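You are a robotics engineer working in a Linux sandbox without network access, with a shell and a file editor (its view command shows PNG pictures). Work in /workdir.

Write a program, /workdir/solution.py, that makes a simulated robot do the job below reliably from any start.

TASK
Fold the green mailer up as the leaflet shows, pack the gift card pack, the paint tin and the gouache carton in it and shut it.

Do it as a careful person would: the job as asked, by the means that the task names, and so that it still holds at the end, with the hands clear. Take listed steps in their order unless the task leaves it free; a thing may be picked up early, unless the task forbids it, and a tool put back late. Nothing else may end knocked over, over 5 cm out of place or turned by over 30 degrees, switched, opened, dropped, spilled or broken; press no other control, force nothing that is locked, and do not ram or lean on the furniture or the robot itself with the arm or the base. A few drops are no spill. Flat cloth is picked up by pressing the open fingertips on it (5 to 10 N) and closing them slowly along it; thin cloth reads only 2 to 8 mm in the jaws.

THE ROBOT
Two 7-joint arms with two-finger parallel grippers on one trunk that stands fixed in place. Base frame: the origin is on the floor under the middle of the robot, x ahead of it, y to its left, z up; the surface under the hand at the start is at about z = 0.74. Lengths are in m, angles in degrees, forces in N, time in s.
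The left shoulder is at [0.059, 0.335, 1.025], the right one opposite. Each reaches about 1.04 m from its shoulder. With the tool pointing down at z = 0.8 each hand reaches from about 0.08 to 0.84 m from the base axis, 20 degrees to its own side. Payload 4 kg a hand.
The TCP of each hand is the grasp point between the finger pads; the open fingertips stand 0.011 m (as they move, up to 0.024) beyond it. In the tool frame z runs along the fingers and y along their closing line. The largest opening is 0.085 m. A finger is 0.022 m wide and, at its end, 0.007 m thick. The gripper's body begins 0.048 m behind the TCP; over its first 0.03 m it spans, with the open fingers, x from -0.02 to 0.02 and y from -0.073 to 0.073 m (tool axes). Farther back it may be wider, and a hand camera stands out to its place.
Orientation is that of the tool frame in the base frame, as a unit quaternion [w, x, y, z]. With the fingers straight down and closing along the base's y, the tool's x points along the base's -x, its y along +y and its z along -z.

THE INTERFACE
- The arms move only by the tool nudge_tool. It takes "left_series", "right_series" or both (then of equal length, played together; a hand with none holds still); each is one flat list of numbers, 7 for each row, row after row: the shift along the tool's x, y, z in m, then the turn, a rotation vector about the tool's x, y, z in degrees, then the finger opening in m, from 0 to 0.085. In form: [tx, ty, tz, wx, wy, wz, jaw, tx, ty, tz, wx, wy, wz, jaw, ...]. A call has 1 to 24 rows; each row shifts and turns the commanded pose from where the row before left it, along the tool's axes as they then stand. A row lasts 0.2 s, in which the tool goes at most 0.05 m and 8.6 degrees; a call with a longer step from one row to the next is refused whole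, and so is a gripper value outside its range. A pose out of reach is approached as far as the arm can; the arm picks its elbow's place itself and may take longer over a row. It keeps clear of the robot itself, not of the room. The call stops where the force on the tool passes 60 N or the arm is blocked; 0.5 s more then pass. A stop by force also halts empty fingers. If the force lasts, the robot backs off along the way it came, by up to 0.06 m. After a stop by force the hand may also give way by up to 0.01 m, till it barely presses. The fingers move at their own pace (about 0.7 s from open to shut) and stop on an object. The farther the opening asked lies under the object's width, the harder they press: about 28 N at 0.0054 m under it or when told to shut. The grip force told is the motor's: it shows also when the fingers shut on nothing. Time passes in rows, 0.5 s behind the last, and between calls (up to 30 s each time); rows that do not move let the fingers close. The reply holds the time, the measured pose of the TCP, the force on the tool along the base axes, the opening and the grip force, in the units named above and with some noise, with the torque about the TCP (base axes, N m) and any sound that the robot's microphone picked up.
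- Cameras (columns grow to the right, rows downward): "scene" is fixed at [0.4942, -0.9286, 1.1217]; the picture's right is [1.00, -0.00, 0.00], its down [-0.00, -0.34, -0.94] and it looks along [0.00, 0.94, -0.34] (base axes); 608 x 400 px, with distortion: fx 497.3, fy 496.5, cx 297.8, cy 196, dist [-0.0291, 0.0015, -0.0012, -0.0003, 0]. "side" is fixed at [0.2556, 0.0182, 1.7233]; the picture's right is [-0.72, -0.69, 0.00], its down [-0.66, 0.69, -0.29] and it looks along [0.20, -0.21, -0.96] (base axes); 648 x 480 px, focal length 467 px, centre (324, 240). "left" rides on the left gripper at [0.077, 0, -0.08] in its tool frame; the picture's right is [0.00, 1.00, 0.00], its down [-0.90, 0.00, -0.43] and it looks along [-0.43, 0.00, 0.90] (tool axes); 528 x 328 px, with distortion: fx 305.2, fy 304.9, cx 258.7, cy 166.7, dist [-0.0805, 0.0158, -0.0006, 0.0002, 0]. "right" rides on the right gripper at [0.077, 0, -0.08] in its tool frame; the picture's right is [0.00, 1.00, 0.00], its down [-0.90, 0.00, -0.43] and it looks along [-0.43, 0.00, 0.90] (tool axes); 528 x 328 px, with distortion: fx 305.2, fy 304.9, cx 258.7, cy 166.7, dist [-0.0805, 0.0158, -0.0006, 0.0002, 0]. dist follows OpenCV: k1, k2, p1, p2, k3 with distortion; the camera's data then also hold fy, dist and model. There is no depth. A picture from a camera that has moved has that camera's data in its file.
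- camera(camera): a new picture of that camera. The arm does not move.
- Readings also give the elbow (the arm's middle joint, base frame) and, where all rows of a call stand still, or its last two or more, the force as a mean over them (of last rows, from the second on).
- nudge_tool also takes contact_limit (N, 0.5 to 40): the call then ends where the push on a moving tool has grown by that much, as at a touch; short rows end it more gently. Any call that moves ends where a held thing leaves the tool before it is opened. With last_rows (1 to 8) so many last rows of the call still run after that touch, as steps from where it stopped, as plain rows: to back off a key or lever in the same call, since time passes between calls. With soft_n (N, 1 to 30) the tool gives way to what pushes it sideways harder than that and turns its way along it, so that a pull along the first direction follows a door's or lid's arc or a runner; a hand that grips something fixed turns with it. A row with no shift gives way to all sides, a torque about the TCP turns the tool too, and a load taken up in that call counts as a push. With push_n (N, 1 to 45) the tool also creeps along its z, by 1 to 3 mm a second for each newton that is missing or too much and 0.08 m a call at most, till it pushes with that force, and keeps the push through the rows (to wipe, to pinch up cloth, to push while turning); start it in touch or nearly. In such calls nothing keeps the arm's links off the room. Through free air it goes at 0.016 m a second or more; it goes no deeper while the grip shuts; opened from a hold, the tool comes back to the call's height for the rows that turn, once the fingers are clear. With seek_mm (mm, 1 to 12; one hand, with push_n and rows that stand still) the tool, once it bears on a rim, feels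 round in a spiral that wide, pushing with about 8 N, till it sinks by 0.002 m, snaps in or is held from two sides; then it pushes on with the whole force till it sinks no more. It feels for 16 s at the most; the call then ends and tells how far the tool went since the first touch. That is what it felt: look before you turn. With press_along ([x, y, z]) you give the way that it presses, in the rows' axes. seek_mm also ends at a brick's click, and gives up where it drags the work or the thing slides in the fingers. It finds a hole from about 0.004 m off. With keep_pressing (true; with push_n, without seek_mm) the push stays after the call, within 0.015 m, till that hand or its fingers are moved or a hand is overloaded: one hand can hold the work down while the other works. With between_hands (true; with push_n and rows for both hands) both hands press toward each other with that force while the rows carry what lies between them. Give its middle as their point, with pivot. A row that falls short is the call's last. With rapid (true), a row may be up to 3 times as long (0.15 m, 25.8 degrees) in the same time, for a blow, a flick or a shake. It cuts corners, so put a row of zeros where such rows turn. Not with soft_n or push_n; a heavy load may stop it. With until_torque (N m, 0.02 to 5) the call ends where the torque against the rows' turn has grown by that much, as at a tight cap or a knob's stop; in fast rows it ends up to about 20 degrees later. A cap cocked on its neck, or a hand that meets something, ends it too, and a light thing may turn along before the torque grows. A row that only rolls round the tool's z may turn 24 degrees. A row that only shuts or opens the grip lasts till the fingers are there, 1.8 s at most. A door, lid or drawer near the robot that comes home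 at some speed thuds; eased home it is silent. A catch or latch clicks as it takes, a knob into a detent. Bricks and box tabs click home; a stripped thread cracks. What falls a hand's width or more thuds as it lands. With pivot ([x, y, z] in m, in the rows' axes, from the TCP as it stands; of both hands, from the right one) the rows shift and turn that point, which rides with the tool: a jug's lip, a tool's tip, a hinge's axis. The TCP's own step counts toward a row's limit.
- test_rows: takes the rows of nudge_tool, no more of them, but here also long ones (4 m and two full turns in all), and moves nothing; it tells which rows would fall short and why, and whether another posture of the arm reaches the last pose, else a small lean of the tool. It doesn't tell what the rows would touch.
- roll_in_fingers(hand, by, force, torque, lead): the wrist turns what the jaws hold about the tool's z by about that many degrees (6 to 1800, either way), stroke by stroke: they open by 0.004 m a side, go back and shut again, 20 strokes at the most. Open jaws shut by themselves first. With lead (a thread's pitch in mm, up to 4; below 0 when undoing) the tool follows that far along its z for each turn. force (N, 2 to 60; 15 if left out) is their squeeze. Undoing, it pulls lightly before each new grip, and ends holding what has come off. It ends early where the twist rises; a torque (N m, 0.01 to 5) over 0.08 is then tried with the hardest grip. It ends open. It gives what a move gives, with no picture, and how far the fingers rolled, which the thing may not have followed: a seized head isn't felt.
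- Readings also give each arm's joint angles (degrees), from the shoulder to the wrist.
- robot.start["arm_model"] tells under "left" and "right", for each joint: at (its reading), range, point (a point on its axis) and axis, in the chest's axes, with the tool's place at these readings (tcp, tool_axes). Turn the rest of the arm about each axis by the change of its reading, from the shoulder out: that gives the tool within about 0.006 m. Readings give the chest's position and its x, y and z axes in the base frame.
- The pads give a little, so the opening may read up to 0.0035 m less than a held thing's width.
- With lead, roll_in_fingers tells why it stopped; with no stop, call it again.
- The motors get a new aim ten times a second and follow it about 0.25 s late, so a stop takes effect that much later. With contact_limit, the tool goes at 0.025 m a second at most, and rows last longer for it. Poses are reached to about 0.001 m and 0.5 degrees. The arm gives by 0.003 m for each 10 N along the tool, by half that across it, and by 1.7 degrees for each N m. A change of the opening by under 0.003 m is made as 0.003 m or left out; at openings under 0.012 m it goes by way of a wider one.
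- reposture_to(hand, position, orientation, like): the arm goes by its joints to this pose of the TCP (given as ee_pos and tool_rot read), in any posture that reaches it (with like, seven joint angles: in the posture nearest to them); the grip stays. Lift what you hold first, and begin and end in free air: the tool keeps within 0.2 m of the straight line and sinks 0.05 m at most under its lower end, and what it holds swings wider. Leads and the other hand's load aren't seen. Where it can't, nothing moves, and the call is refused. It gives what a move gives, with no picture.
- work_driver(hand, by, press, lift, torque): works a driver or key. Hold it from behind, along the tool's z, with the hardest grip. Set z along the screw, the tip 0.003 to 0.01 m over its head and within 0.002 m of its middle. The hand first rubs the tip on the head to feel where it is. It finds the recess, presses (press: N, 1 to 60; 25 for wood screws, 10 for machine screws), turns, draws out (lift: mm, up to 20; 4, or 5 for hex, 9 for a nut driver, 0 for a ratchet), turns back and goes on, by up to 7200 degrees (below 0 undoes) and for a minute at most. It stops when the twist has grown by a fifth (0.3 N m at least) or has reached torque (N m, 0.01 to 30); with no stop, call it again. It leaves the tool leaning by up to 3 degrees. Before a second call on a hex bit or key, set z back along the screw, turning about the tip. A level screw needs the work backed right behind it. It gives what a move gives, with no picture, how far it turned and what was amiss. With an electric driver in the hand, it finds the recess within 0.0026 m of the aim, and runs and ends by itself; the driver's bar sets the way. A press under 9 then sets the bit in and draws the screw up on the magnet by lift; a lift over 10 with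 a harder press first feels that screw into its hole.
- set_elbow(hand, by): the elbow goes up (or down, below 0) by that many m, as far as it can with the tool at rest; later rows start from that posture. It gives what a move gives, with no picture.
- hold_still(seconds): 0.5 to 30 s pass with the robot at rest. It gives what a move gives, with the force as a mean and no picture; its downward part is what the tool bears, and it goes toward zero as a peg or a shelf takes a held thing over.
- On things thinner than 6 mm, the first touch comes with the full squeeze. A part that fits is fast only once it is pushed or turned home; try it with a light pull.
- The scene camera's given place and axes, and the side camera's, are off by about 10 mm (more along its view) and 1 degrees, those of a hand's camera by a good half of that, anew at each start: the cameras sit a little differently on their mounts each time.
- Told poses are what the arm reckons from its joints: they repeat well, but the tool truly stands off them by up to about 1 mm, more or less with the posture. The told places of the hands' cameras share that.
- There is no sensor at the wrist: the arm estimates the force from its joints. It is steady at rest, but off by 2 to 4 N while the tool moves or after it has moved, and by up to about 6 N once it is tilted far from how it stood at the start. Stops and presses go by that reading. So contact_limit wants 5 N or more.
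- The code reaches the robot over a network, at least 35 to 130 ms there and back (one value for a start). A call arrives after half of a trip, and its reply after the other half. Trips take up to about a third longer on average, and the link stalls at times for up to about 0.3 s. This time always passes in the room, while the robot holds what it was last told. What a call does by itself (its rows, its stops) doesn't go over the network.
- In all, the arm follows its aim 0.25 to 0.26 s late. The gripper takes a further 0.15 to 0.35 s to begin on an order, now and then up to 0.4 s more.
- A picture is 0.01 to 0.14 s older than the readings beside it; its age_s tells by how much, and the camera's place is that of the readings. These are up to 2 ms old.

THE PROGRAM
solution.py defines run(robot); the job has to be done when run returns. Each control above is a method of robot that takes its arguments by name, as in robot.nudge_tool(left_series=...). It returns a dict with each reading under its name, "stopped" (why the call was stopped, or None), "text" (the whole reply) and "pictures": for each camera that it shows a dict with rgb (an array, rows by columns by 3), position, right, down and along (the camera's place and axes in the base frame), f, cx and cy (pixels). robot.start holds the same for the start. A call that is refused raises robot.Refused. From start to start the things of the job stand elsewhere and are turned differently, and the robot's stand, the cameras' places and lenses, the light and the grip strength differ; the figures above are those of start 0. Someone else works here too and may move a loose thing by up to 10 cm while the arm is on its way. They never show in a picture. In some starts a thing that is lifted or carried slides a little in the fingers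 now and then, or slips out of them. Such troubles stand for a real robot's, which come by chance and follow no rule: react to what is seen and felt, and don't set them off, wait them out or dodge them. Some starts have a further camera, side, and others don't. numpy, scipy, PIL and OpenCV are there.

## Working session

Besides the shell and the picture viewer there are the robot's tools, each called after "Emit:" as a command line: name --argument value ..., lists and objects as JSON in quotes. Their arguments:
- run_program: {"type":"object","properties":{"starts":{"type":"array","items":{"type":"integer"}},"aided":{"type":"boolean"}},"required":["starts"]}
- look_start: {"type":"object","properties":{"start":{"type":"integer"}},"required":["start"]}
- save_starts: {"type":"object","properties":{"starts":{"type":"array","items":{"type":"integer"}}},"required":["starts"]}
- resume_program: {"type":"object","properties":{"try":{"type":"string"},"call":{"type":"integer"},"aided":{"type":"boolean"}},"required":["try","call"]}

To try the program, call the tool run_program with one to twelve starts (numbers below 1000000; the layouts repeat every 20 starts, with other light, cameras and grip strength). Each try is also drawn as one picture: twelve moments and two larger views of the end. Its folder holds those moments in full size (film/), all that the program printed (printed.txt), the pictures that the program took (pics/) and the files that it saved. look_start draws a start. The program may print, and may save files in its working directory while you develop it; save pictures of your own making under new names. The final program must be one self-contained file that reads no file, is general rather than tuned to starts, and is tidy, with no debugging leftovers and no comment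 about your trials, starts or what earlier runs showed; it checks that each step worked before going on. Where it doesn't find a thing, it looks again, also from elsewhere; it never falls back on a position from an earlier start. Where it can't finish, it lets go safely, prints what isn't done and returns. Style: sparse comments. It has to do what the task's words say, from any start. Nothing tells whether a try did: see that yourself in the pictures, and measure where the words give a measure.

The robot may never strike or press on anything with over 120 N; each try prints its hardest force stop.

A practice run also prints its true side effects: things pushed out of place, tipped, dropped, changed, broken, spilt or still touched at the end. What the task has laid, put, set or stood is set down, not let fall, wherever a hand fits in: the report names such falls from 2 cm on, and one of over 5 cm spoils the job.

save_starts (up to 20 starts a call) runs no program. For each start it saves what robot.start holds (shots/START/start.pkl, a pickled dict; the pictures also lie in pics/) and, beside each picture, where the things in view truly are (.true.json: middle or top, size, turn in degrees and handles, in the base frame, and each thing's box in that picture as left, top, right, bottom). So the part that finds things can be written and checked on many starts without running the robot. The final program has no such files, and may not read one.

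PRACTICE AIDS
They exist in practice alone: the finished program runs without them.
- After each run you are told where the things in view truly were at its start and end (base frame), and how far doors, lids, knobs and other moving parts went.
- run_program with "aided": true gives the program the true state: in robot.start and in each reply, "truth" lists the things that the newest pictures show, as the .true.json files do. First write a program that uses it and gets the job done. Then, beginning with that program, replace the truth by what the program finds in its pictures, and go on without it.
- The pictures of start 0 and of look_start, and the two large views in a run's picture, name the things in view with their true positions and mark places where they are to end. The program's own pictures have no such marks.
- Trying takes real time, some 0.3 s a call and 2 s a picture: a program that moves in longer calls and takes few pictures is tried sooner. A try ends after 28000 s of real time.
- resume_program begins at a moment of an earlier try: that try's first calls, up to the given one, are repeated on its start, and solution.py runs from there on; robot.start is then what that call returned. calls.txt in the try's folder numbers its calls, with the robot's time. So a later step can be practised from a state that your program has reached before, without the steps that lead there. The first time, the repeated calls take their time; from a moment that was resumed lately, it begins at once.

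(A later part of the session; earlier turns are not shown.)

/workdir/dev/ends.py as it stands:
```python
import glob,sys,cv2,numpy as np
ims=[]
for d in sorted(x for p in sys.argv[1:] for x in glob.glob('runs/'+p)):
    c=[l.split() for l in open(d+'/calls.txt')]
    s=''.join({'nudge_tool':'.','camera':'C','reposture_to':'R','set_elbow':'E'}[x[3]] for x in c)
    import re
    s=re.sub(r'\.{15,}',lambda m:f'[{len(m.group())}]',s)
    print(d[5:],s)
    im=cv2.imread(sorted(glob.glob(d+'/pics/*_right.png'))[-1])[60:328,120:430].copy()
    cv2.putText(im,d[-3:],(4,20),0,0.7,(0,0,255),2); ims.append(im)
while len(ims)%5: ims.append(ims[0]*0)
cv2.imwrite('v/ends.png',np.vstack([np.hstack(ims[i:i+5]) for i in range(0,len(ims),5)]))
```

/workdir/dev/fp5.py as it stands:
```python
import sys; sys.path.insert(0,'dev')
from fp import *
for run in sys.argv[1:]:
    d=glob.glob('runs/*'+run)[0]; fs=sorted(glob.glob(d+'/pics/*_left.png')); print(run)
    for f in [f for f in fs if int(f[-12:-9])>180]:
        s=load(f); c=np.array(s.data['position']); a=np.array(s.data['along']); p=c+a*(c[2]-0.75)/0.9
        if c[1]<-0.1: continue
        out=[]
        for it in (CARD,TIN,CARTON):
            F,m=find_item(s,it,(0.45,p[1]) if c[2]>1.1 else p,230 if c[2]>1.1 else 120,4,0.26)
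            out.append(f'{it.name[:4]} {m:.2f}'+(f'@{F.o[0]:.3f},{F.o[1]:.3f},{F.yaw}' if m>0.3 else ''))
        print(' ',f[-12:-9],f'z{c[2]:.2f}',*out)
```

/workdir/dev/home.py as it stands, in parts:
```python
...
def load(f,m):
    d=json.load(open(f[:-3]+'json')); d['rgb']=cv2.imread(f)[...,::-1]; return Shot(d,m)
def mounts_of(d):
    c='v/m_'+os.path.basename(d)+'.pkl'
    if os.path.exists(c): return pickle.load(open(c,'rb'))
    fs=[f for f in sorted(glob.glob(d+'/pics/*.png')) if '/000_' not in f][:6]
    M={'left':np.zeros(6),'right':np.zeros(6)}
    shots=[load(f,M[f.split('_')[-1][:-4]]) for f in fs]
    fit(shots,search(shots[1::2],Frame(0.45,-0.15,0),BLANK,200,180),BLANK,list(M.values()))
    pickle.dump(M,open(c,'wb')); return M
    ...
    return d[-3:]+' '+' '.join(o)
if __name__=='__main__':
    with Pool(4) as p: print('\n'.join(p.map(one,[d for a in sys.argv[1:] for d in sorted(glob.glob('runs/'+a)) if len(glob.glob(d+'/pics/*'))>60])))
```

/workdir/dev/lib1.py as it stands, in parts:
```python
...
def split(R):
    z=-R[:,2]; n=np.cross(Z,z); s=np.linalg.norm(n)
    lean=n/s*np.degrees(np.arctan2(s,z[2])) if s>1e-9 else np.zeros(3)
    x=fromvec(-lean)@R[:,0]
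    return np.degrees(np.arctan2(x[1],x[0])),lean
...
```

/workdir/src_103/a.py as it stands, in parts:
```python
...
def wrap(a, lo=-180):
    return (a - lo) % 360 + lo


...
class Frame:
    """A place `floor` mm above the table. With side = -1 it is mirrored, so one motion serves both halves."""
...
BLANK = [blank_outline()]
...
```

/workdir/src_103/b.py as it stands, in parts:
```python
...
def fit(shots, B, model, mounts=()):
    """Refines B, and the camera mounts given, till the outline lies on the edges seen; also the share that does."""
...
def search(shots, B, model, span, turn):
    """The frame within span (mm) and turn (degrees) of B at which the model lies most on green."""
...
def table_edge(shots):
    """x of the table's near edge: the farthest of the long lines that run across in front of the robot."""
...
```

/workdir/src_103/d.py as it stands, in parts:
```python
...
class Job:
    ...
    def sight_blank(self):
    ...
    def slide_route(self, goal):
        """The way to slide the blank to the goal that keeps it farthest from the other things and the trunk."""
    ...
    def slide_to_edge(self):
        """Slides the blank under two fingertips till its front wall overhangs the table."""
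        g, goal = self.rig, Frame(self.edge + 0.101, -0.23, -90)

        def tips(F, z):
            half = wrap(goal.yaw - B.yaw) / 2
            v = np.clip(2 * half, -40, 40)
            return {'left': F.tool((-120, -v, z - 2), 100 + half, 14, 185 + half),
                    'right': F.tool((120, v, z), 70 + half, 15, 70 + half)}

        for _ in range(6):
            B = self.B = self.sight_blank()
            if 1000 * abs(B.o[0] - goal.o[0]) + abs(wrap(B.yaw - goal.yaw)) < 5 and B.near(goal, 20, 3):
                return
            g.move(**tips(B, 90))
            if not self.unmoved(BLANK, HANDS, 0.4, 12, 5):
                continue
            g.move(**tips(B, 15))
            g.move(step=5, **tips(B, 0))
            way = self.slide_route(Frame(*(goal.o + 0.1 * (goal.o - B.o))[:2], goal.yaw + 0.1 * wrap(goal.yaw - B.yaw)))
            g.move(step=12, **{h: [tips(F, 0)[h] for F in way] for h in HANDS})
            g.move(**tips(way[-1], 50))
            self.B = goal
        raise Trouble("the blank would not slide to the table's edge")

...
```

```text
truly, at the start (base frame, m): green mailer middle [0.482, -0.187, 0.741], turned -59.0 degrees; gift card pack middle [0.476, 0.202, 0.752], turned -109.0 degrees; green mailer inside top [0.485, -0.185, 0.743], turned -59.0 degrees; paint tin middle [0.39, 0.229, 0.752], turned -104.0 degrees; gouache carton middle [0.555, 0.178, 0.753], turned -105.0 degrees; goods tray middle [0.471, 0.204, 0.745], turned -107.0 degrees; green mailer back wall middle [0.556, -0.143, 0.741], turned to -0.0 degrees (shut 90.0, open 0.0); green mailer right outer wall middle [0.543, -0.29, 0.741], turned to -0.0 degrees (shut 90.0, open 0.0); green mailer front wall middle [0.409, -0.231, 0.741], turned to 0.0 degrees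 (shut 90.0, open 0.0); green mailer right back ear middle [0.61, -0.238, 0.741], turned to 0.0 degrees (shut 90.0, open 0.0); green mailer right front ear middle [0.465, -0.324, 0.741], turned to -0.0 degrees (shut 90.0, open 0.0); green mailer right wall top middle [0.561, -0.32, 0.741], turned to 0.0 degrees (shut 90.0, open 0.0); green mailer left outer wall middle [0.421, -0.084, 0.741], turned to -0.0 degrees (shut 90.0, open 0.0); green mailer left back ear middle [0.499, -0.051, 0.741], turned to 0.0 degrees (shut 90.0, open 0.0); green mailer lid middle [0.628, -0.101, 0.741], turned to -0.0 degrees (shut 90.0, open 0.0); green mailer left front ear middle [0.354, -0.137, 0.741], turned to -0.0 degrees (shut 90.0, open 0.0)
truly, at the end (base frame, m): green mailer middle [0.422, -0.211, 0.741], turned -90.0 degrees; gift card pack middle [0.423, -0.234, 0.751], turned 180.0 degrees; green mailer inside top [0.426, -0.211, 0.743], turned -90.0 degrees; paint tin middle [0.423, -0.244, 0.767], turned 180.0 degrees; gouache carton middle [0.423, -0.178, 0.752], turned 180.0 degrees; green mailer left wall top middle [0.423, -0.126, 0.804], turned to 91.7 degrees (shut 90.0, open 0.0); green mailer left outer wall middle [0.423, -0.123, 0.773], turned to 89.6 degrees (shut 90.0, open 0.0); green mailer left lid wing middle [0.424, -0.137, 0.779], turned to 97.4 degrees (shut 90.0, open 0.0); green mailer left front ear middle [0.392, -0.126, 0.772], turned to 89.5 degrees (shut 90.0, open 0.0); green mailer left inner wall middle [0.422, -0.13, 0.773], turned to 87.6 degrees (shut 90.0, open 0.0); green mailer left back ear middle [0.452, -0.126, 0.771], turned to 89.5 degrees (shut 90.0, open 0.0); green mailer right wall top middle [0.421, -0.297, 0.804], turned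 to 93.0 degrees (shut 90.0, open 0.0); green mailer right front ear middle [0.391, -0.296, 0.772], turned to 89.5 degrees (shut 90.0, open 0.0); green mailer right outer wall middle [0.421, -0.3, 0.773], turned to 89.6 degrees (shut 90.0, open 0.0); green mailer right lid wing middle [0.423, -0.285, 0.779], turned to 97.1 degrees (shut 90.0, open 0.0); green mailer right inner wall middle [0.421, -0.293, 0.773], turned to 86.4 degrees (shut 90.0, open 0.0)
truly, parts that move: green mailer back wall turns from 90 (shut) to 0 (open) degrees: -0 at the start, -0 to 161.9 on the way, 91 at the end; green mailer right outer wall turns from 90 (shut) to 0 (open) degrees: -0 at the start, -0 to 90.4 on the way, 89.6 at the end; green mailer front wall turns from 90 (shut) to 0 (open) degrees: 0 at the start, 0 to 104.6 on the way, 89.4 at the end; green mailer right back ear turns from 90 (shut) to 0 (open) degrees: 0 at the start, -76.6 to 153.9 on the way, 89.5 at the end; green mailer right front ear turns from 90 (shut) to 0 (open) degrees: -0 at the start, -0 to 155.1 on the way, 89.5 at the end; green mailer right wall top turns from 90 (shut) to 0 (open) degrees: 0 at the start, 0 to 98.9 on the way, 93 at the end; green mailer left outer wall turns from 90 (shut) to 0 (open) degrees: -0 at the start, -0 to 90.4 on the way, 89.6 at the end; green mailer left back ear turns from 90 (shut) to 0 (open) degrees: 0 at the start, -76.6 to 155.2 on the way, 89.5 at the end
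The mailer is folded, packed and shut.

start 197: the program ran to its end; ended at 564 s after 314 calls; force stops 0; side effects: none; picture: runs/104_start197/film.png
truly, at the start (base frame, m): green mailer middle [0.487, -0.17, 0.741], turned -63.0 degrees; gift card pack middle [0.464, 0.161, 0.752], turned -83.0 degrees; green mailer inside top [0.491, -0.168, 0.743], turned -63.0 degrees; paint tin middle [0.375, 0.147, 0.752], turned -78.0 degrees; gouache carton middle [0.546, 0.174, 0.753], turned -79.0 degrees; goods tray middle [0.459, 0.16, 0.745], turned -81.0 degrees; green mailer right front ear middle [0.461, -0.305, 0.741], turned to -0.0 degrees (shut 90.0, open 0.0); green mailer right outer wall middle [0.541, -0.277, 0.741], turned to -0.0 degrees (shut 90.0, open 0.0); green mailer front wall middle [0.411, -0.208, 0.741], turned to 0.0 degrees (shut 90.0, open 0.0); green mailer right wall top middle [0.557, -0.308, 0.741], turned to 0.0 degrees (shut 90.0, open 0.0); green mailer right inner wall middle [0.572, -0.339, 0.741], turned to 0.0 degrees (shut 90.0, open 0.0); green mailer right back ear middle [0.611, -0.229, 0.741], turned to 0.0 degrees (shut 90.0, open 0.0); green mailer back wall middle [0.564, -0.131, 0.741], turned to -0.0 degrees (shut 90.0, open 0.0); green mailer left lid wing middle [0.593, -0.004, 0.741], turned to 0.0 degrees (shut 90.0, open 0.0); green mailer left inner wall middle [0.402, -0.001, 0.741], turned to 0.0 degrees (shut 90.0, open 0.0); green mailer left front ear middle [0.363, -0.111, 0.741], turned to -0.0 degrees (shut 90.0, open 0.0)
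truly, at the end (base frame, m): green mailer middle [0.418, -0.211, 0.741], turned -90.0 degrees; gift card pack middle [0.421, -0.233, 0.751], turned -180.0 degrees; green mailer inside top [0.422, -0.211, 0.743], turned -90.0 degrees; paint tin middle [0.423, -0.242, 0.767], turned 180.0 degrees; gouache carton middle [0.42, -0.176, 0.752], turned -180.0 degrees; green mailer left wall top middle [0.417, -0.126, 0.805], turned to 88.6 degrees (shut 90.0, open 0.0); green mailer left outer wall middle [0.417, -0.123, 0.773], turned to 89.6 degrees (shut 90.0, open 0.0); green mailer left inner wall middle [0.417, -0.13, 0.774], turned to 91.5 degrees (shut 90.0, open 0.0); green mailer left lid wing middle [0.418, -0.138, 0.779], turned to 98.1 degrees (shut 90.0, open 0.0); green mailer left front ear middle [0.387, -0.127, 0.772], turned to 89.5 degrees (shut 90.0, open 0.0); green mailer right wall top middle [0.418, -0.297, 0.805], turned to 88.8 degrees (shut 90.0, open 0.0); green mailer left back ear middle [0.447, -0.126, 0.771], turned to 89.5 degrees (shut 90.0, open 0.0); green mailer right front ear middle [0.388, -0.297, 0.772], turned to 89.5 degrees (shut 90.0, open 0.0); green mailer right outer wall middle [0.418, -0.3, 0.773], turned to 89.6 degrees (shut 90.0, open 0.0); green mailer right lid wing middle [0.419, -0.285, 0.779], turned to 98.0 degrees (shut 90.0, open 0.0); green mailer right inner wall middle [0.418, -0.293, 0.774], turned to 90.6 degrees (shut 90.0, open 0.0)
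truly, parts that move: green mailer right front ear turns from 90 (shut) to 0 (open) degrees: -0 at the start, -0 to 161.8 on the way, 89.5 at the end; green mailer right outer wall turns from 90 (shut) to 0 (open) degrees: -0 at the start, -0 to 90.4 on the way, 89.6 at the end; green mailer front wall turns from 90 (shut) to 0 (open) degrees: 0 at the start, 0 to 104.9 on the way, 89.2 at the end; green mailer right wall top turns from 90 (shut) to 0 (open) degrees: 0 at the start, 0 to 98.9 on the way, 88.8 at the end; green mailer right inner wall turns from 90 (shut) to 0 (open) degrees: 0 at the start, 0 to 110 on the way, 90.6 at the end; green mailer right back ear turns from 90 (shut) to 0 (open) degrees: 0 at the start, -77.2 to 148.4 on the way, 89.5 at the end; green mailer back wall turns from 90 (shut) to 0 (open) degrees: -0 at the start, -0 to 162.1 on the way, 91.2 at the end; green mailer left lid wing turns from 90 (shut) to 0 (open) degrees: 0 at the start, 0 to 172 on the way, 98.1 at the end
The mailer is folded, packed and shut.

start 198: the program ran to its end; ended at 621 s after 331 calls; force stops 0; side effects: none; picture: runs/104_start198/film.png
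truly, at the start (base frame, m): green mailer middle [0.416, -0.098, 0.741], turned -71.0 degrees; gift card pack middle [0.486, 0.291, 0.752], turned -78.0 degrees; green mailer inside top [0.42, -0.096, 0.743], turned -71.0 degrees; paint tin middle [0.398, 0.269, 0.752], turned -73.0 degrees; gouache carton middle [0.566, 0.311, 0.753], turned -74.0 degrees; green mailer back wall middle [0.497, -0.07, 0.741], turned to -0.0 degrees (shut 90.0, open 0.0); goods tray middle [0.481, 0.29, 0.745], turned -76.0 degrees; green mailer left back ear middle [0.46, 0.032, 0.741], turned to 0.0 degrees (shut 90.0, open 0.0); green mailer right back ear middle [0.531, -0.173, 0.741], turned to 0.0 degrees (shut 90.0, open 0.0); green mailer left outer wall middle [0.377, 0.016, 0.741], turned to -0.0 degrees (shut 90.0, open 0.0); green mailer front wall middle [0.335, -0.126, 0.741], turned to 0.0 degrees (shut 90.0, open 0.0); green mailer lid middle [0.576, -0.042, 0.741], turned to -0.0 degrees (shut 90.0, open 0.0); green mailer right outer wall middle [0.455, -0.211, 0.741], turned to -0.0 degrees (shut 90.0, open 0.0); green mailer left wall top middle [0.365, 0.049, 0.741], turned to 0.0 degrees (shut 90.0, open 0.0); green mailer left lid wing middle [0.543, 0.052, 0.741], turned to 0.0 degrees (shut 90.0, open 0.0); green mailer left front ear middle [0.301, -0.022, 0.741], turned to -0.0 degrees (shut 90.0, open 0.0)
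truly, at the end (base frame, m): green mailer middle [0.42, -0.21, 0.741], turned -90.0 degrees; gift card pack middle [0.422, -0.233, 0.751], turned -180.0 degrees; green mailer inside top [0.424, -0.21, 0.743], turned -90.0 degrees; paint tin middle [0.427, -0.241, 0.767], turned 180.0 degrees; gouache carton middle [0.421, -0.175, 0.752], turned -180.0 degrees; green mailer left wall top middle [0.42, -0.125, 0.804], turned to 91.7 degrees (shut 90.0, open 0.0); green mailer left outer wall middle [0.42, -0.122, 0.773], turned to 89.6 degrees (shut 90.0, open 0.0); green mailer left lid wing middle [0.421, -0.136, 0.779], turned to 96.2 degrees (shut 90.0, open 0.0); green mailer left inner wall middle [0.42, -0.129, 0.773], turned to 87.7 degrees (shut 90.0, open 0.0); green mailer left front ear middle [0.389, -0.125, 0.772], turned to 89.5 degrees (shut 90.0, open 0.0); green mailer right wall top middle [0.42, -0.296, 0.804], turned to 92.8 degrees (shut 90.0, open 0.0); green mailer left back ear middle [0.449, -0.125, 0.771], turned to 89.5 degrees (shut 90.0, open 0.0); green mailer right front ear middle [0.39, -0.296, 0.772], turned to 89.5 degrees (shut 90.0, open 0.0); green mailer right outer wall middle [0.42, -0.299, 0.773], turned to 89.6 degrees (shut 90.0, open 0.0); green mailer right lid wing middle [0.422, -0.284, 0.779], turned to 98.0 degrees (shut 90.0, open 0.0); green mailer right inner wall middle [0.42, -0.292, 0.773], turned to 86.5 degrees (shut 90.0, open 0.0)
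truly, parts that move: green mailer back wall turns from 90 (shut) to 0 (open) degrees: -0 at the start, -0 to 162.1 on the way, 91 at the end; green mailer left back ear turns from 90 (shut) to 0 (open) degrees: 0 at the start, -77.2 to 156 on the way, 89.5 at the end; green mailer right back ear turns from 90 (shut) to 0 (open) degrees: 0 at the start, -77.2 to 153.6 on the way, 89.5 at the end; green mailer left outer wall turns from 90 (shut) to 0 (open) degrees: -0 at the start, -0 to 90.4 on the way, 89.6 at the end; green mailer front wall turns from 90 (shut) to 0 (open) degrees: 0 at the start, 0 to 104.8 on the way, 89.4 at the end; green mailer lid turns from 90 (shut) to 0 (open) degrees: -0 at the start, -59.9 to 91.5 on the way, 91.5 at the end; green mailer right outer wall turns from 90 (shut) to 0 (open) degrees: -0 at the start, -1.3 to 90.4 on the way, 89.6 at the end; green mailer left wall top turns from 90 (shut) to 0 (open) degrees: 0 at the start, 0 to 99.6 on the way, 91.7 at the end
The mailer is folded, packed and shut.

start 199: the program ran to its end; ended at 577 s after 301 calls; force stops 0; side effects: none; picture: runs/104_start199/film.png
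truly, at the start (base frame, m): green mailer middle [0.437, -0.145, 0.741], turned -130.0 degrees; gift card pack middle [0.486, 0.19, 0.752], turned -78.0 degrees; green mailer inside top [0.44, -0.147, 0.743], turned -130.0 degrees; paint tin middle [0.399, 0.169, 0.752], turned -73.0 degrees; gouache carton middle [0.567, 0.209, 0.753], turned -74.0 degrees; green mailer back wall middle [0.503, -0.2, 0.741], turned to -0.0 degrees (shut 90.0, open 0.0); green mailer left back ear middle [0.572, -0.115, 0.741], turned to 0.0 degrees (shut 90.0, open 0.0); green mailer lid middle [0.567, -0.253, 0.741], turned to -0.0 degrees (shut 90.0, open 0.0); green mailer left lid wing middle [0.632, -0.176, 0.741], turned to 0.0 degrees (shut 90.0, open 0.0); green mailer left outer wall middle [0.514, -0.053, 0.741], turned to -0.0 degrees (shut 90.0, open 0.0); green mailer right back ear middle [0.432, -0.282, 0.741], turned to 0.0 degrees (shut 90.0, open 0.0); green mailer left wall top middle [0.537, -0.026, 0.741], turned to 0.0 degrees (shut 90.0, open 0.0); green mailer right lid wing middle [0.503, -0.33, 0.741], turned to 0.0 degrees (shut 90.0, open 0.0); green mailer front wall middle [0.372, -0.09, 0.741], turned to 0.0 degrees (shut 90.0, open 0.0); green mailer right outer wall middle [0.36, -0.237, 0.741], turned to -0.0 degrees (shut 90.0, open 0.0); green mailer tuck flap middle [0.629, -0.305, 0.741], turned to -0.0 degrees (shut 90.0, open 0.0)
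truly, at the end (base frame, m): green mailer middle [0.42, -0.211, 0.741], turned -90.0 degrees; gift card pack middle [0.422, -0.234, 0.751], turned 179.0 degrees; green mailer inside top [0.424, -0.211, 0.743], turned -90.0 degrees; paint tin middle [0.424, -0.244, 0.767], turned 179.0 degrees; gouache carton middle [0.423, -0.176, 0.752], turned -180.0 degrees; green mailer left wall top middle [0.421, -0.126, 0.804], turned to 91.9 degrees (shut 90.0, open 0.0); green mailer left outer wall middle [0.421, -0.122, 0.773], turned to 89.6 degrees (shut 90.0, open 0.0); green mailer left lid wing middle [0.422, -0.137, 0.779], turned to 97.5 degrees (shut 90.0, open 0.0); green mailer left inner wall middle [0.421, -0.129, 0.773], turned to 87.4 degrees (shut 90.0, open 0.0); green mailer left front ear middle [0.39, -0.126, 0.772], turned to 89.5 degrees (shut 90.0, open 0.0); green mailer left back ear middle [0.45, -0.126, 0.771], turned to 89.5 degrees (shut 90.0, open 0.0); green mailer right wall top middle [0.42, -0.296, 0.804], turned to 90.7 degrees (shut 90.0, open 0.0); green mailer right front ear middle [0.389, -0.296, 0.772], turned to 89.5 degrees (shut 90.0, open 0.0); green mailer right outer wall middle [0.42, -0.299, 0.773], turned to 89.6 degrees (shut 90.0, open 0.0); green mailer right lid wing middle [0.421, -0.285, 0.779], turned to 95.9 degrees (shut 90.0, open 0.0); green mailer right inner wall middle [0.42, -0.292, 0.773], turned to 88.7 degrees (shut 90.0, open 0.0)
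truly, parts that move: green mailer back wall turns from 90 (shut) to 0 (open) degrees: -0 at the start, -0 to 161.9 on the way, 91.1 at the end; green mailer left back ear turns from 90 (shut) to 0 (open) degrees: 0 at the start, -76.5 to 155 on the way, 89.5 at the end; green mailer lid turns from 90 (shut) to 0 (open) degrees: -0 at the start, -59.5 to 91.4 on the way, 91.3 at the end; green mailer left lid wing turns from 90 (shut) to 0 (open) degrees: 0 at the start, 0 to 169.8 on the way, 97.5 at the end; green mailer left outer wall turns from 90 (shut) to 0 (open) degrees: -0 at the start, -0 to 90.4 on the way, 89.6 at the end; green mailer right back ear turns from 90 (shut) to 0 (open) degrees: 0 at the start, -76.5 to 150.8 on the way, 89.5 at the end; green mailer left wall top turns from 90 (shut) to 0 (open) degrees: 0 at the start, 0 to 99.6 on the way, 91.9 at the end; green mailer right lid wing turns from 90 (shut) to 0 (open) degrees: 0 at the start, 0 to 167.7 on the way, 95.9 at the end
The mailer is folded, packed and shut.
```

```bash
cd /workdir && python3 dev/ends.py '104*' | sed 's/RR.CC..CC..CC.//' ; cmp solution.py solution_103.py && echo same; grep -n "^import\|^from" solution.py; grep -c "#" solution.py; grep -n "#" solution.py | head -20; grep -n "print(\|open(\|truth\|sleep" solution.py
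```

```text
104_start117 CC.CC.....CC.CC.....CC..CC[27]C[130]C.C.CC.C...C.C.C....C.C.....C...C.C.C....C.C.....C...C.C.C....C.C.....C..C.C..C[21]CC...CC
104_start165 CC.CC......CC.CC.....CC.CC.....CC.CC.....CC.CC.....CC..CC[27]C[137]C.C.CC.C...C.C.C....C.C.....C...C.C.C....C.C.....C...C.C.C....C.C.....C..C.C..C[21]CC...CC
104_start166 CC.CC.....CC..CC[27]C[137]C.C.CC.C...C.C.C....C.C.....C...C.C.C....C.C.....C...C.C.C....C.C.....C..C.C..C[21]CC...CC
104_start192 CC.CC.....CC..CC[27]C[143]C.C.CC.C...C.C.C....C.C.....C...C.C.C......C...C.C.C....C.C.....C...C.C.C....C.C.....C..C.C..C[22]CC...CC
104_start193 CC.CC......CC..CC[27]C[135]C.C.CC.C...C.C.C....C.C.....C...C.C.C....C.C.....C...C.C.C....C.C.....C..C.C..C[21]CC...CC
104_start194 CC.CC......CC.CC.....CC..CC[27]C[124]C.C.CC.C...C.C.C....C.C.....C...C.C.C....C.C.....C...C.C.C....C.C.....C..C.C..C[20]CC...CC
104_start195 CC.CC......CC.CC.....CC..CC[27]C[139]C.C.CC.C...C.C.C....C.C.....C...C.C.C....C.C.....C...C.C.C....C.C.....C..C.C..C[20]CC...CC
104_start196 CC.CC.....CC.CC.....CC..CC[27]C[150]C.C.CC.C...C.C.C....C.C.....C...C.C.C....C.C.....C...C.C.C....C.C.....C..C.C..C[21]CC...CC
104_start197 CC.CC.....CC.CC.....CC..CC[27]C[140]C.C.CC.C...C.C.C....C.C.....C...C.C.C....C.C.....C...C.C.C....C.C.....C..C.C..C[20]CC...CC
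104_start198 CC.CC.....CC..CC[27]C[147]C.C.CC.C...C.C.C.....C...C.C.C....C.C.....C...C.C.C....C.C..........C...C.C.C....C.C.....C..C.C..C[21]CC...CC
104_start199 CC.CC.....CC..CC[27]C[136]C.C.CC.C...C.C.C....C.C.....C...C.C.C....C.C.....C...C.C.C....C.C.....C..C.C..C[21]CC...CC
104_start265 CC.CC......CC.CC.....CC..CC[27]C[140]C.C.CC.C...C.C.C....C.C.....C...C.C.C....C.C.....C...C.C.C....C.C.....C..C.C..C[23]CC...CC
same
5:from collections import namedtuple
7:import cv2
8:import numpy as np
9:from scipy.ndimage import map_coordinates
10:from scipy.spatial.transform import Rotation
14
26:# ---------------------------------------------------------------- geometry
134:# ---------------------------------------------------------------- the mailer's shape
191:# ---------------------------------------------------------------- seeing
368:# Sizes in mm. `seat` is where the underside belongs in the mailer, the length running from front to back.
369:# There the hand leans to the right by `lean` degrees, which keeps its knuckles off the side walls.
370:# `patch` is the size of the part that has `colour` (brightness, red/green, green/blue as logarithms).
423:# ---------------------------------------------------------------- moving
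545:# ---------------------------------------------------------------- the job
585:    # -- finding things
631:    # -- front and back wall
769:    # -- side walls
860:    # -- the lid's wings and flap
953:    # -- packing
1210:    # -- shutting
1276:    def reopen(self, lid):
1290:                self.reopen(lid)
1323:            print(f'Stopped, as {why}. Not done:', '; '.join(name for name, _ in steps[i:]))
1326:    print('The mailer is folded, packed and shut.')
```

View /workdir/v/ends.png

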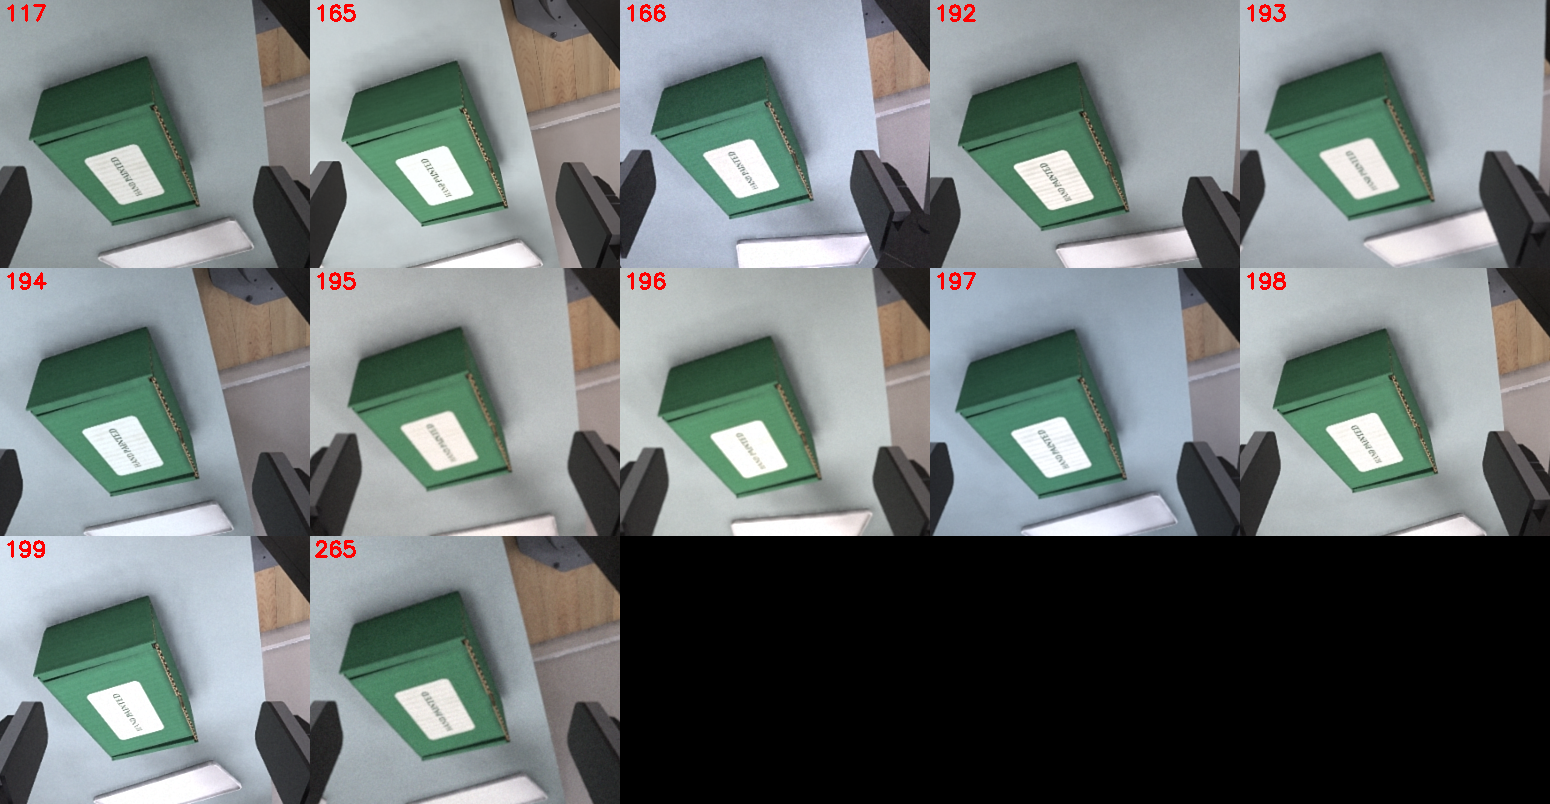

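```bash
cd /workdir && cat > dev/sl.py <<'E'
import sys; sys.path.insert(0,'dev')
from home import *
def one(d):
    M=mounts_of(d); fs=[f for f in sorted(glob.glob(d+'/pics/*.png')) if '/000_' not in f]
    sv=[load(f,M[f.split('_')[-1][:-4]]) for f in fs[:6]]; edge=table_edge(sv)
    B=fit(sv,search(sv[1::2],Frame(0.45,-0.15,0),BLANK,200,180),BLANK)[0]; goal=Frame(edge+0.101,-0.23,-90)
    c=[l.split()[3] for l in open(d+'/calls.txt')]; s=''.join('C' if x=='camera' else '.' for x in c)
    n=s[:s.index('.'*20)].count('C'); out=[]
    for i in range(6,n-2,4):
        sh=[load(f,M[f.split('_')[-1][:-4]]) for f in fs[i:i+2]]
        F,q=fit(sh,B,BLANK)
        if q<0.6: F,q=fit(sh,search(sh,B,BLANK,120,48),BLANK)
        out.append(f'({1000*(F.o[0]-goal.o[0]):.0f},{1000*(F.o[1]-goal.o[1]):.0f},{wrap(F.yaw-goal.yaw):.1f})'); B=goal
    return d[5:]+' '+' '.join(out)
if __name__=='__main__':
    with Pool(4) as p: R=p.map(one,sorted(glob.glob('runs/10[234]*')))
    print('\n'.join(r for r in R if r.count('(')>=3))
E
python3 dev/sl.py; python3 dev/fp5.py 104_start192 104_start198 | grep -v "gift 0.[0-3]" | cut -c1-60 | head -24
```

```text
102_start171 (64,61,45.3) (6,-5,2.2) (2,-1,0.9)
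102_start174 (68,38,-70.5) (4,4,-2.7) (2,1,-1.0)
102_start176 (117,43,30.9) (5,-5,1.9) (1,-1,0.5)
102_start177 (121,60,26.8) (5,-4,1.7) (2,-1,0.9)
102_start180 (55,38,-40.0) (4,3,-2.0) (2,1,-0.8)
102_start265 (106,39,-43.6) (10,6,-5.6) (3,2,-1.6)
103_start181 (109,-4,49.1) (12,-9,5.7) (2,-2,1.1)
103_start185 (106,38,-43.7) (9,6,-5.4) (3,2,-2.1) (2,1,-0.9)
103_start189 (86,18,-27.9) (13,5,-6.7) (6,2,-3.0) (4,1,-1.8) (3,1,-1.4)
103_start191 (64,59,45.4) (5,-7,1.9) (1,-1,0.4)
104_start117 (120,60,26.8) (4,-5,1.4) (2,-2,0.6)
104_start165 (107,39,-43.6) (16,9,-7.9) (7,2,-3.1) (5,2,-2.2) (4,1,-1.7) (3,1,-1.4)
104_start194 (69,38,-70.3) (7,5,-3.8) (2,1,-1.1)
104_start195 (88,174,33.8) (6,-6,0.1) (2,-1,0.1)
104_start196 (117,42,30.6) (6,-5,2.3) (2,-1,0.8)
104_start197 (121,60,27.0) (6,-5,1.7) (2,-1,0.5)
104_start265 (106,39,-43.7) (11,8,-5.6) (3,2,-1.3)
104_start192
  252 z1.13 gift 0.81@0.409,0.166,-98 pain 0.94@0.324,0.178,
  254 z0.94 gift 0.85@0.408,0.166,-100 pain 0.94@0.325,0.177
  256 z0.87 gift 0.82@0.407,0.164,-100 pain 0.88@0.328,0.173
104_start198
  254 z1.13 gift 0.91@0.481,0.283,-76 pain 0.81@0.396,0.256,
  256 z0.94 gift 0.91@0.486,0.284,-78 pain 0.94@0.400,0.261,
  258 z0.87 gift 0.90@0.487,0.285,-78 pain 0.82@0.403,0.261,
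  269 z1.13 gift 0.86@0.483,0.281,-76 pain 0.81@0.396,0.256,
  271 z0.94 gift 0.91@0.488,0.283,-78 pain 0.94@0.401,0.260,
  273 z0.87 gift 0.91@0.489,0.284,-78 pain 0.88@0.402,0.261,
```

```bash
cd /workdir && python3 dev/fp5.py 104_start192 | sed -n 5,12p | cut -c1-75; python3 - <<'E'
d=open('src/d.py').read()
old="""        for _ in range(6):
            B = self.B = self.sight_blank()"""
new="""        def lag(gap, play):
            \"\"\"How far the blank stays behind the fingers on a slide this long.\"\"\"
            return 0.1 * gap + np.clip(gap / 2, -play, play)

        for _ in range(12):
            B = self.B = self.sight_blank()"""
assert old in d; d=d.replace(old,new)
old="""            way = self.slide_route(Frame(*(goal.o + 0.1 * (goal.o - B.o))[:2], goal.yaw + 0.1 * wrap(goal.yaw - B.yaw)))
"""
new="""            beyond = Frame(*(goal.o + lag(goal.o - B.o, 0.002))[:2], goal.yaw + lag(wrap(goal.yaw - B.yaw), 1))
            way = self.slide_route(beyond)
"""
assert old in d; d=d.replace(old,new)
open('src/d.py','w').write(d)
E
./mk.py final && awk 'length>125' solution.py; python3 -c "import ast;ast.parse(open('solution.py').read())" && cp solution.py solution_105.py && rm -rf src_105 && cp -r src src_105; diff solution_103.py solution.py; ls runs | grep -c "start3[0-9][0-9]"; ls shots | grep -c "^3[0-9][0-9]"
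```

```text
  256 z0.87 gift 0.82@0.407,0.164,-100 pain 0.88@0.328,0.173,-94 goua 0.64@
  274 z1.13 gift 0.11 pain 0.82@0.324,0.178,-96 goua 0.91@0.488,0.154,-96
  276 z0.94 gift 0.06 pain 0.92@0.319,0.178,-96 goua 0.69@0.475,0.154,-106
  278 z0.88 gift 0.04 pain 0.75@0.320,0.174,-98 goua 0.05
  290 z1.13 gift 0.11 pain 0.82@0.324,0.181,-102 goua 0.92@0.488,0.154,-96
  292 z0.94 gift 0.06 pain 0.92@0.319,0.180,-102 goua 0.63@0.475,0.155,-106
  294 z0.87 gift 0.04 pain 0.76@0.318,0.178,-104 goua 0.12
  312 z1.13 gift 0.08 pain 0.09 goua 0.92@0.488,0.155,-96
656c656,660
<         for _ in range(6):
---
>         def lag(gap, play):
>             """How far the blank stays behind the fingers on a slide this long."""
>             return 0.1 * gap + np.clip(gap / 2, -play, play)
> 
>         for _ in range(12):
665c669,670
<             way = self.slide_route(Frame(*(goal.o + 0.1 * (goal.o - B.o))[:2], goal.yaw + 0.1 * wrap(goal.yaw - B.yaw)))
---
>             beyond = Frame(*(goal.o + lag(goal.o - B.o, 0.002))[:2], goal.yaw + lag(wrap(goal.yaw - B.yaw), 1))
>             way = self.slide_route(beyond)
0
0
```

Emit:
run_program --starts '[165,300,301,302,303,304,305,307,309,313,314,315]'

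```text
start 165: the program ran to its end; ended at 575 s after 318 calls; force stops 0; side effects: none; picture: runs/105_start165/film.png
truly, at the start (base frame, m): green mailer middle [0.522, -0.192, 0.741], turned -134.0 degrees; gift card pack middle [0.507, 0.229, 0.752], turned -81.0 degrees; green mailer inside top [0.525, -0.194, 0.743], turned -134.0 degrees; paint tin middle [0.418, 0.212, 0.752], turned -76.0 degrees; gouache carton middle [0.588, 0.245, 0.753], turned -77.0 degrees; green mailer front wall middle [0.461, -0.133, 0.741], turned to 0.0 degrees (shut 90.0, open 0.0); green mailer left outer wall middle [0.605, -0.105, 0.741], turned to -0.0 degrees (shut 90.0, open 0.0); green mailer left front ear middle [0.536, -0.055, 0.741], turned to -0.0 degrees (shut 90.0, open 0.0); green mailer back wall middle [0.585, -0.251, 0.741], turned to -0.0 degrees (shut 90.0, open 0.0); green mailer left wall top middle [0.629, -0.079, 0.741], turned to 0.0 degrees (shut 90.0, open 0.0); green mailer left back ear middle [0.658, -0.171, 0.741], turned to 0.0 degrees (shut 90.0, open 0.0); green mailer right front ear middle [0.387, -0.212, 0.741], turned to -0.0 degrees (shut 90.0, open 0.0); green mailer right outer wall middle [0.44, -0.278, 0.741], turned to -0.0 degrees (shut 90.0, open 0.0); green mailer left inner wall middle [0.653, -0.054, 0.741], turned to 0.0 degrees (shut 90.0, open 0.0); green mailer right back ear middle [0.508, -0.328, 0.741], turned to 0.0 degrees (shut 90.0, open 0.0); goods tray middle [0.502, 0.228, 0.745], turned -79.0 degrees
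truly, at the end (base frame, m): green mailer middle [0.42, -0.211, 0.741], turned -90.0 degrees; gift card pack middle [0.422, -0.235, 0.751], turned 180.0 degrees; green mailer inside top [0.424, -0.211, 0.743], turned -90.0 degrees; paint tin middle [0.423, -0.244, 0.767], turned 180.0 degrees; gouache carton middle [0.425, -0.177, 0.752], turned -179.0 degrees; green mailer left wall top middle [0.42, -0.126, 0.805], turned to 90.1 degrees (shut 90.0, open 0.0); green mailer left outer wall middle [0.42, -0.122, 0.773], turned to 89.6 degrees (shut 90.0, open 0.0); green mailer left lid wing middle [0.421, -0.137, 0.779], turned to 97.6 degrees (shut 90.0, open 0.0); green mailer left inner wall middle [0.42, -0.129, 0.774], turned to 89.2 degrees (shut 90.0, open 0.0); green mailer left front ear middle [0.389, -0.126, 0.772], turned to 89.5 degrees (shut 90.0, open 0.0); green mailer right wall top middle [0.421, -0.296, 0.804], turned to 92.2 degrees (shut 90.0, open 0.0); green mailer left back ear middle [0.449, -0.126, 0.771], turned to 89.5 degrees (shut 90.0, open 0.0); green mailer right outer wall middle [0.421, -0.299, 0.773], turned to 89.6 degrees (shut 90.0, open 0.0); green mailer right lid wing middle [0.422, -0.285, 0.779], turned to 98.1 degrees (shut 90.0, open 0.0); green mailer right inner wall middle [0.421, -0.292, 0.773], turned to 87.1 degrees (shut 90.0, open 0.0); green mailer lid middle [0.421, -0.211, 0.802], turned to 91.5 degrees (shut 90.0, open 0.0)
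truly, parts that move: green mailer front wall turns from 90 (shut) to 0 (open) degrees: 0 at the start, 0 to 104.7 on the way, 89.4 at the end; green mailer left outer wall turns from 90 (shut) to 0 (open) degrees: -0 at the start, -0 to 90.4 on the way, 89.6 at the end; green mailer left front ear turns from 90 (shut) to 0 (open) degrees: -0 at the start, -0 to 154.9 on the way, 89.5 at the end; green mailer back wall turns from 90 (shut) to 0 (open) degrees: -0 at the start, -0 to 161.9 on the way, 91 at the end; green mailer left wall top turns from 90 (shut) to 0 (open) degrees: 0 at the start, 0 to 99.6 on the way, 90.1 at the end; green mailer left back ear turns from 90 (shut) to 0 (open) degrees: 0 at the start, -76.6 to 154.3 on the way, 89.5 at the end; green mailer right front ear turns from 90 (shut) to 0 (open) degrees: -0 at the start, -0 to 157.1 on the way, 89.5 at the end; green mailer right outer wall turns from 90 (shut) to 0 (open) degrees: -0 at the start, -0.2 to 90.4 on the way, 89.6 at the end
The mailer is folded, packed and shut.

start 300: the program ran to its end; ended at 584 s after 320 calls; force stops 0; side effects: none; picture: runs/105_start300/film.png
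truly, at the start (base frame, m): green mailer middle [0.42, -0.192, 0.741], turned -130.0 degrees; gift card pack middle [0.451, 0.145, 0.752], turned -82.0 degrees; green mailer inside top [0.423, -0.194, 0.743], turned -130.0 degrees; paint tin middle [0.362, 0.129, 0.752], turned -77.0 degrees; gouache carton middle [0.533, 0.159, 0.753], turned -78.0 degrees; goods tray middle [0.446, 0.144, 0.745], turned -80.0 degrees; green mailer back wall middle [0.485, -0.247, 0.741], turned to -0.0 degrees (shut 90.0, open 0.0); green mailer left back ear middle [0.554, -0.163, 0.741], turned to 0.0 degrees (shut 90.0, open 0.0); green mailer lid middle [0.549, -0.301, 0.741], turned to -0.0 degrees (shut 90.0, open 0.0); green mailer left lid wing middle [0.614, -0.224, 0.741], turned to 0.0 degrees (shut 90.0, open 0.0); green mailer left outer wall middle [0.497, -0.1, 0.741], turned to -0.0 degrees (shut 90.0, open 0.0); green mailer right back ear middle [0.414, -0.329, 0.741], turned to 0.0 degrees (shut 90.0, open 0.0); green mailer left wall top middle [0.52, -0.073, 0.741], turned to 0.0 degrees (shut 90.0, open 0.0); green mailer right lid wing middle [0.485, -0.378, 0.741], turned to 0.0 degrees (shut 90.0, open 0.0); green mailer front wall middle [0.355, -0.137, 0.741], turned to 0.0 degrees (shut 90.0, open 0.0); green mailer right outer wall middle [0.343, -0.283, 0.741], turned to -0.0 degrees (shut 90.0, open 0.0)
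truly, at the end (base frame, m): green mailer middle [0.421, -0.211, 0.741], turned -90.0 degrees; gift card pack middle [0.419, -0.233, 0.751], turned 180.0 degrees; green mailer inside top [0.425, -0.211, 0.743], turned -90.0 degrees; paint tin middle [0.421, -0.242, 0.767], turned 180.0 degrees; gouache carton middle [0.421, -0.176, 0.752], turned -180.0 degrees; green mailer left wall top middle [0.42, -0.125, 0.805], turned to 88.7 degrees (shut 90.0, open 0.0); green mailer left outer wall middle [0.42, -0.122, 0.773], turned to 89.6 degrees (shut 90.0, open 0.0); green mailer left inner wall middle [0.42, -0.129, 0.774], turned to 90.6 degrees (shut 90.0, open 0.0); green mailer left lid wing middle [0.422, -0.137, 0.779], turned to 98.0 degrees (shut 90.0, open 0.0); green mailer left front ear middle [0.39, -0.126, 0.772], turned to 89.5 degrees (shut 90.0, open 0.0); green mailer left back ear middle [0.45, -0.125, 0.771], turned to 89.5 degrees (shut 90.0, open 0.0); green mailer right wall top middle [0.421, -0.296, 0.805], turned to 90.1 degrees (shut 90.0, open 0.0); green mailer right front ear middle [0.39, -0.296, 0.772], turned to 89.5 degrees (shut 90.0, open 0.0); green mailer right outer wall middle [0.421, -0.299, 0.773], turned to 89.6 degrees (shut 90.0, open 0.0); green mailer right lid wing middle [0.422, -0.285, 0.779], turned to 97.5 degrees (shut 90.0, open 0.0); green mailer right inner wall middle [0.421, -0.292, 0.774], turned to 89.3 degrees (shut 90.0, open 0.0)
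truly, parts that move: green mailer back wall turns from 90 (shut) to 0 (open) degrees: -0 at the start, -0 to 162 on the way, 91 at the end; green mailer left back ear turns from 90 (shut) to 0 (open) degrees: 0 at the start, -76.9 to 154.8 on the way, 89.5 at the end; green mailer lid turns from 90 (shut) to 0 (open) degrees: -0 at the start, -59.5 to 91.5 on the way, 91.4 at the end; green mailer left lid wing turns from 90 (shut) to 0 (open) degrees: 0 at the start, 0 to 172 on the way, 98 at the end; green mailer left outer wall turns from 90 (shut) to 0 (open) degrees: -0 at the start, -0 to 90.4 on the way, 89.6 at the end; green mailer right back ear turns from 90 (shut) to 0 (open) degrees: 0 at the start, -76.9 to 153.6 on the way, 89.5 at the end; green mailer left wall top turns from 90 (shut) to 0 (open) degrees: 0 at the start, 0 to 99 on the way, 88.7 at the end; green mailer right lid wing turns from 90 (shut) to 0 (open) degrees: 0 at the start, 0 to 170.9 on the way, 97.5 at the end
The mailer is folded, packed and shut.

start 301: the program ran to its end; ended at 555 s after 313 calls; force stops 0; side effects: none; picture: runs/105_start301/film.png
truly, at the start (base frame, m): green mailer middle [0.475, -0.233, 0.741], turned -41.0 degrees; gift card pack middle [0.485, 0.167, 0.752], turned -80.0 degrees; green mailer inside top [0.478, -0.23, 0.743], turned -41.0 degrees; paint tin middle [0.397, 0.149, 0.752], turned -75.0 degrees; gouache carton middle [0.566, 0.184, 0.753], turned -76.0 degrees; goods tray middle [0.48, 0.166, 0.745], turned -78.0 degrees; green mailer front wall middle [0.419, -0.297, 0.741], turned to 0.0 degrees (shut 90.0, open 0.0); green mailer right outer wall middle [0.565, -0.313, 0.741], turned to -0.0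 degrees (shut 90.0, open 0.0); green mailer right front ear middle [0.501, -0.368, 0.741], turned to -0.0 degrees (shut 90.0, open 0.0); green mailer back wall middle [0.531, -0.169, 0.741], turned to -0.0 degrees (shut 90.0, open 0.0); green mailer right wall top middle [0.591, -0.336, 0.741], turned to 0.0 degrees (shut 90.0, open 0.0); green mailer right back ear middle [0.612, -0.242, 0.741], turned to 0.0 degrees (shut 90.0, open 0.0); green mailer left front ear middle [0.338, -0.225, 0.741], turned to -0.0 degrees (shut 90.0, open 0.0); green mailer left outer wall middle [0.385, -0.154, 0.741], turned to -0.0 degrees (shut 90.0, open 0.0); green mailer right inner wall middle [0.617, -0.358, 0.741], turned to 0.0 degrees (shut 90.0, open 0.0); green mailer left back ear middle [0.449, -0.098, 0.741], turned to 0.0 degrees (shut 90.0, open 0.0)
truly, at the end (base frame, m): green mailer middle [0.421, -0.211, 0.741], turned -90.0 degrees; gift card pack middle [0.421, -0.234, 0.751], turned 180.0 degrees; green mailer inside top [0.425, -0.211, 0.743], turned -90.0 degrees; paint tin middle [0.425, -0.242, 0.767], turned -180.0 degrees; gouache carton middle [0.423, -0.177, 0.752], turned -180.0 degrees; green mailer left wall top middle [0.421, -0.126, 0.804], turned to 91.8 degrees (shut 90.0, open 0.0); green mailer left outer wall middle [0.421, -0.123, 0.773], turned to 89.6 degrees (shut 90.0, open 0.0); green mailer left lid wing middle [0.422, -0.136, 0.779], turned to 95.4 degrees (shut 90.0, open 0.0); green mailer left inner wall middle [0.421, -0.13, 0.773], turned to 87.5 degrees (shut 90.0, open 0.0); green mailer left front ear middle [0.391, -0.126, 0.772], turned to 89.5 degrees (shut 90.0, open 0.0); green mailer left back ear middle [0.451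, -0.126, 0.771], turned to 89.5 degrees (shut 90.0, open 0.0); green mailer right wall top middle [0.421, -0.296, 0.804], turned to 90.7 degrees (shut 90.0, open 0.0); green mailer right front ear middle [0.39, -0.296, 0.772], turned to 89.5 degrees (shut 90.0, open 0.0); green mailer right outer wall middle [0.421, -0.3, 0.773], turned to 89.6 degrees (shut 90.0, open 0.0); green mailer right lid wing middle [0.422, -0.286, 0.779], turned to 95.4 degrees (shut 90.0, open 0.0); green mailer right inner wall middle [0.421, -0.292, 0.773], turned to 88.6 degrees (shut 90.0, open 0.0)
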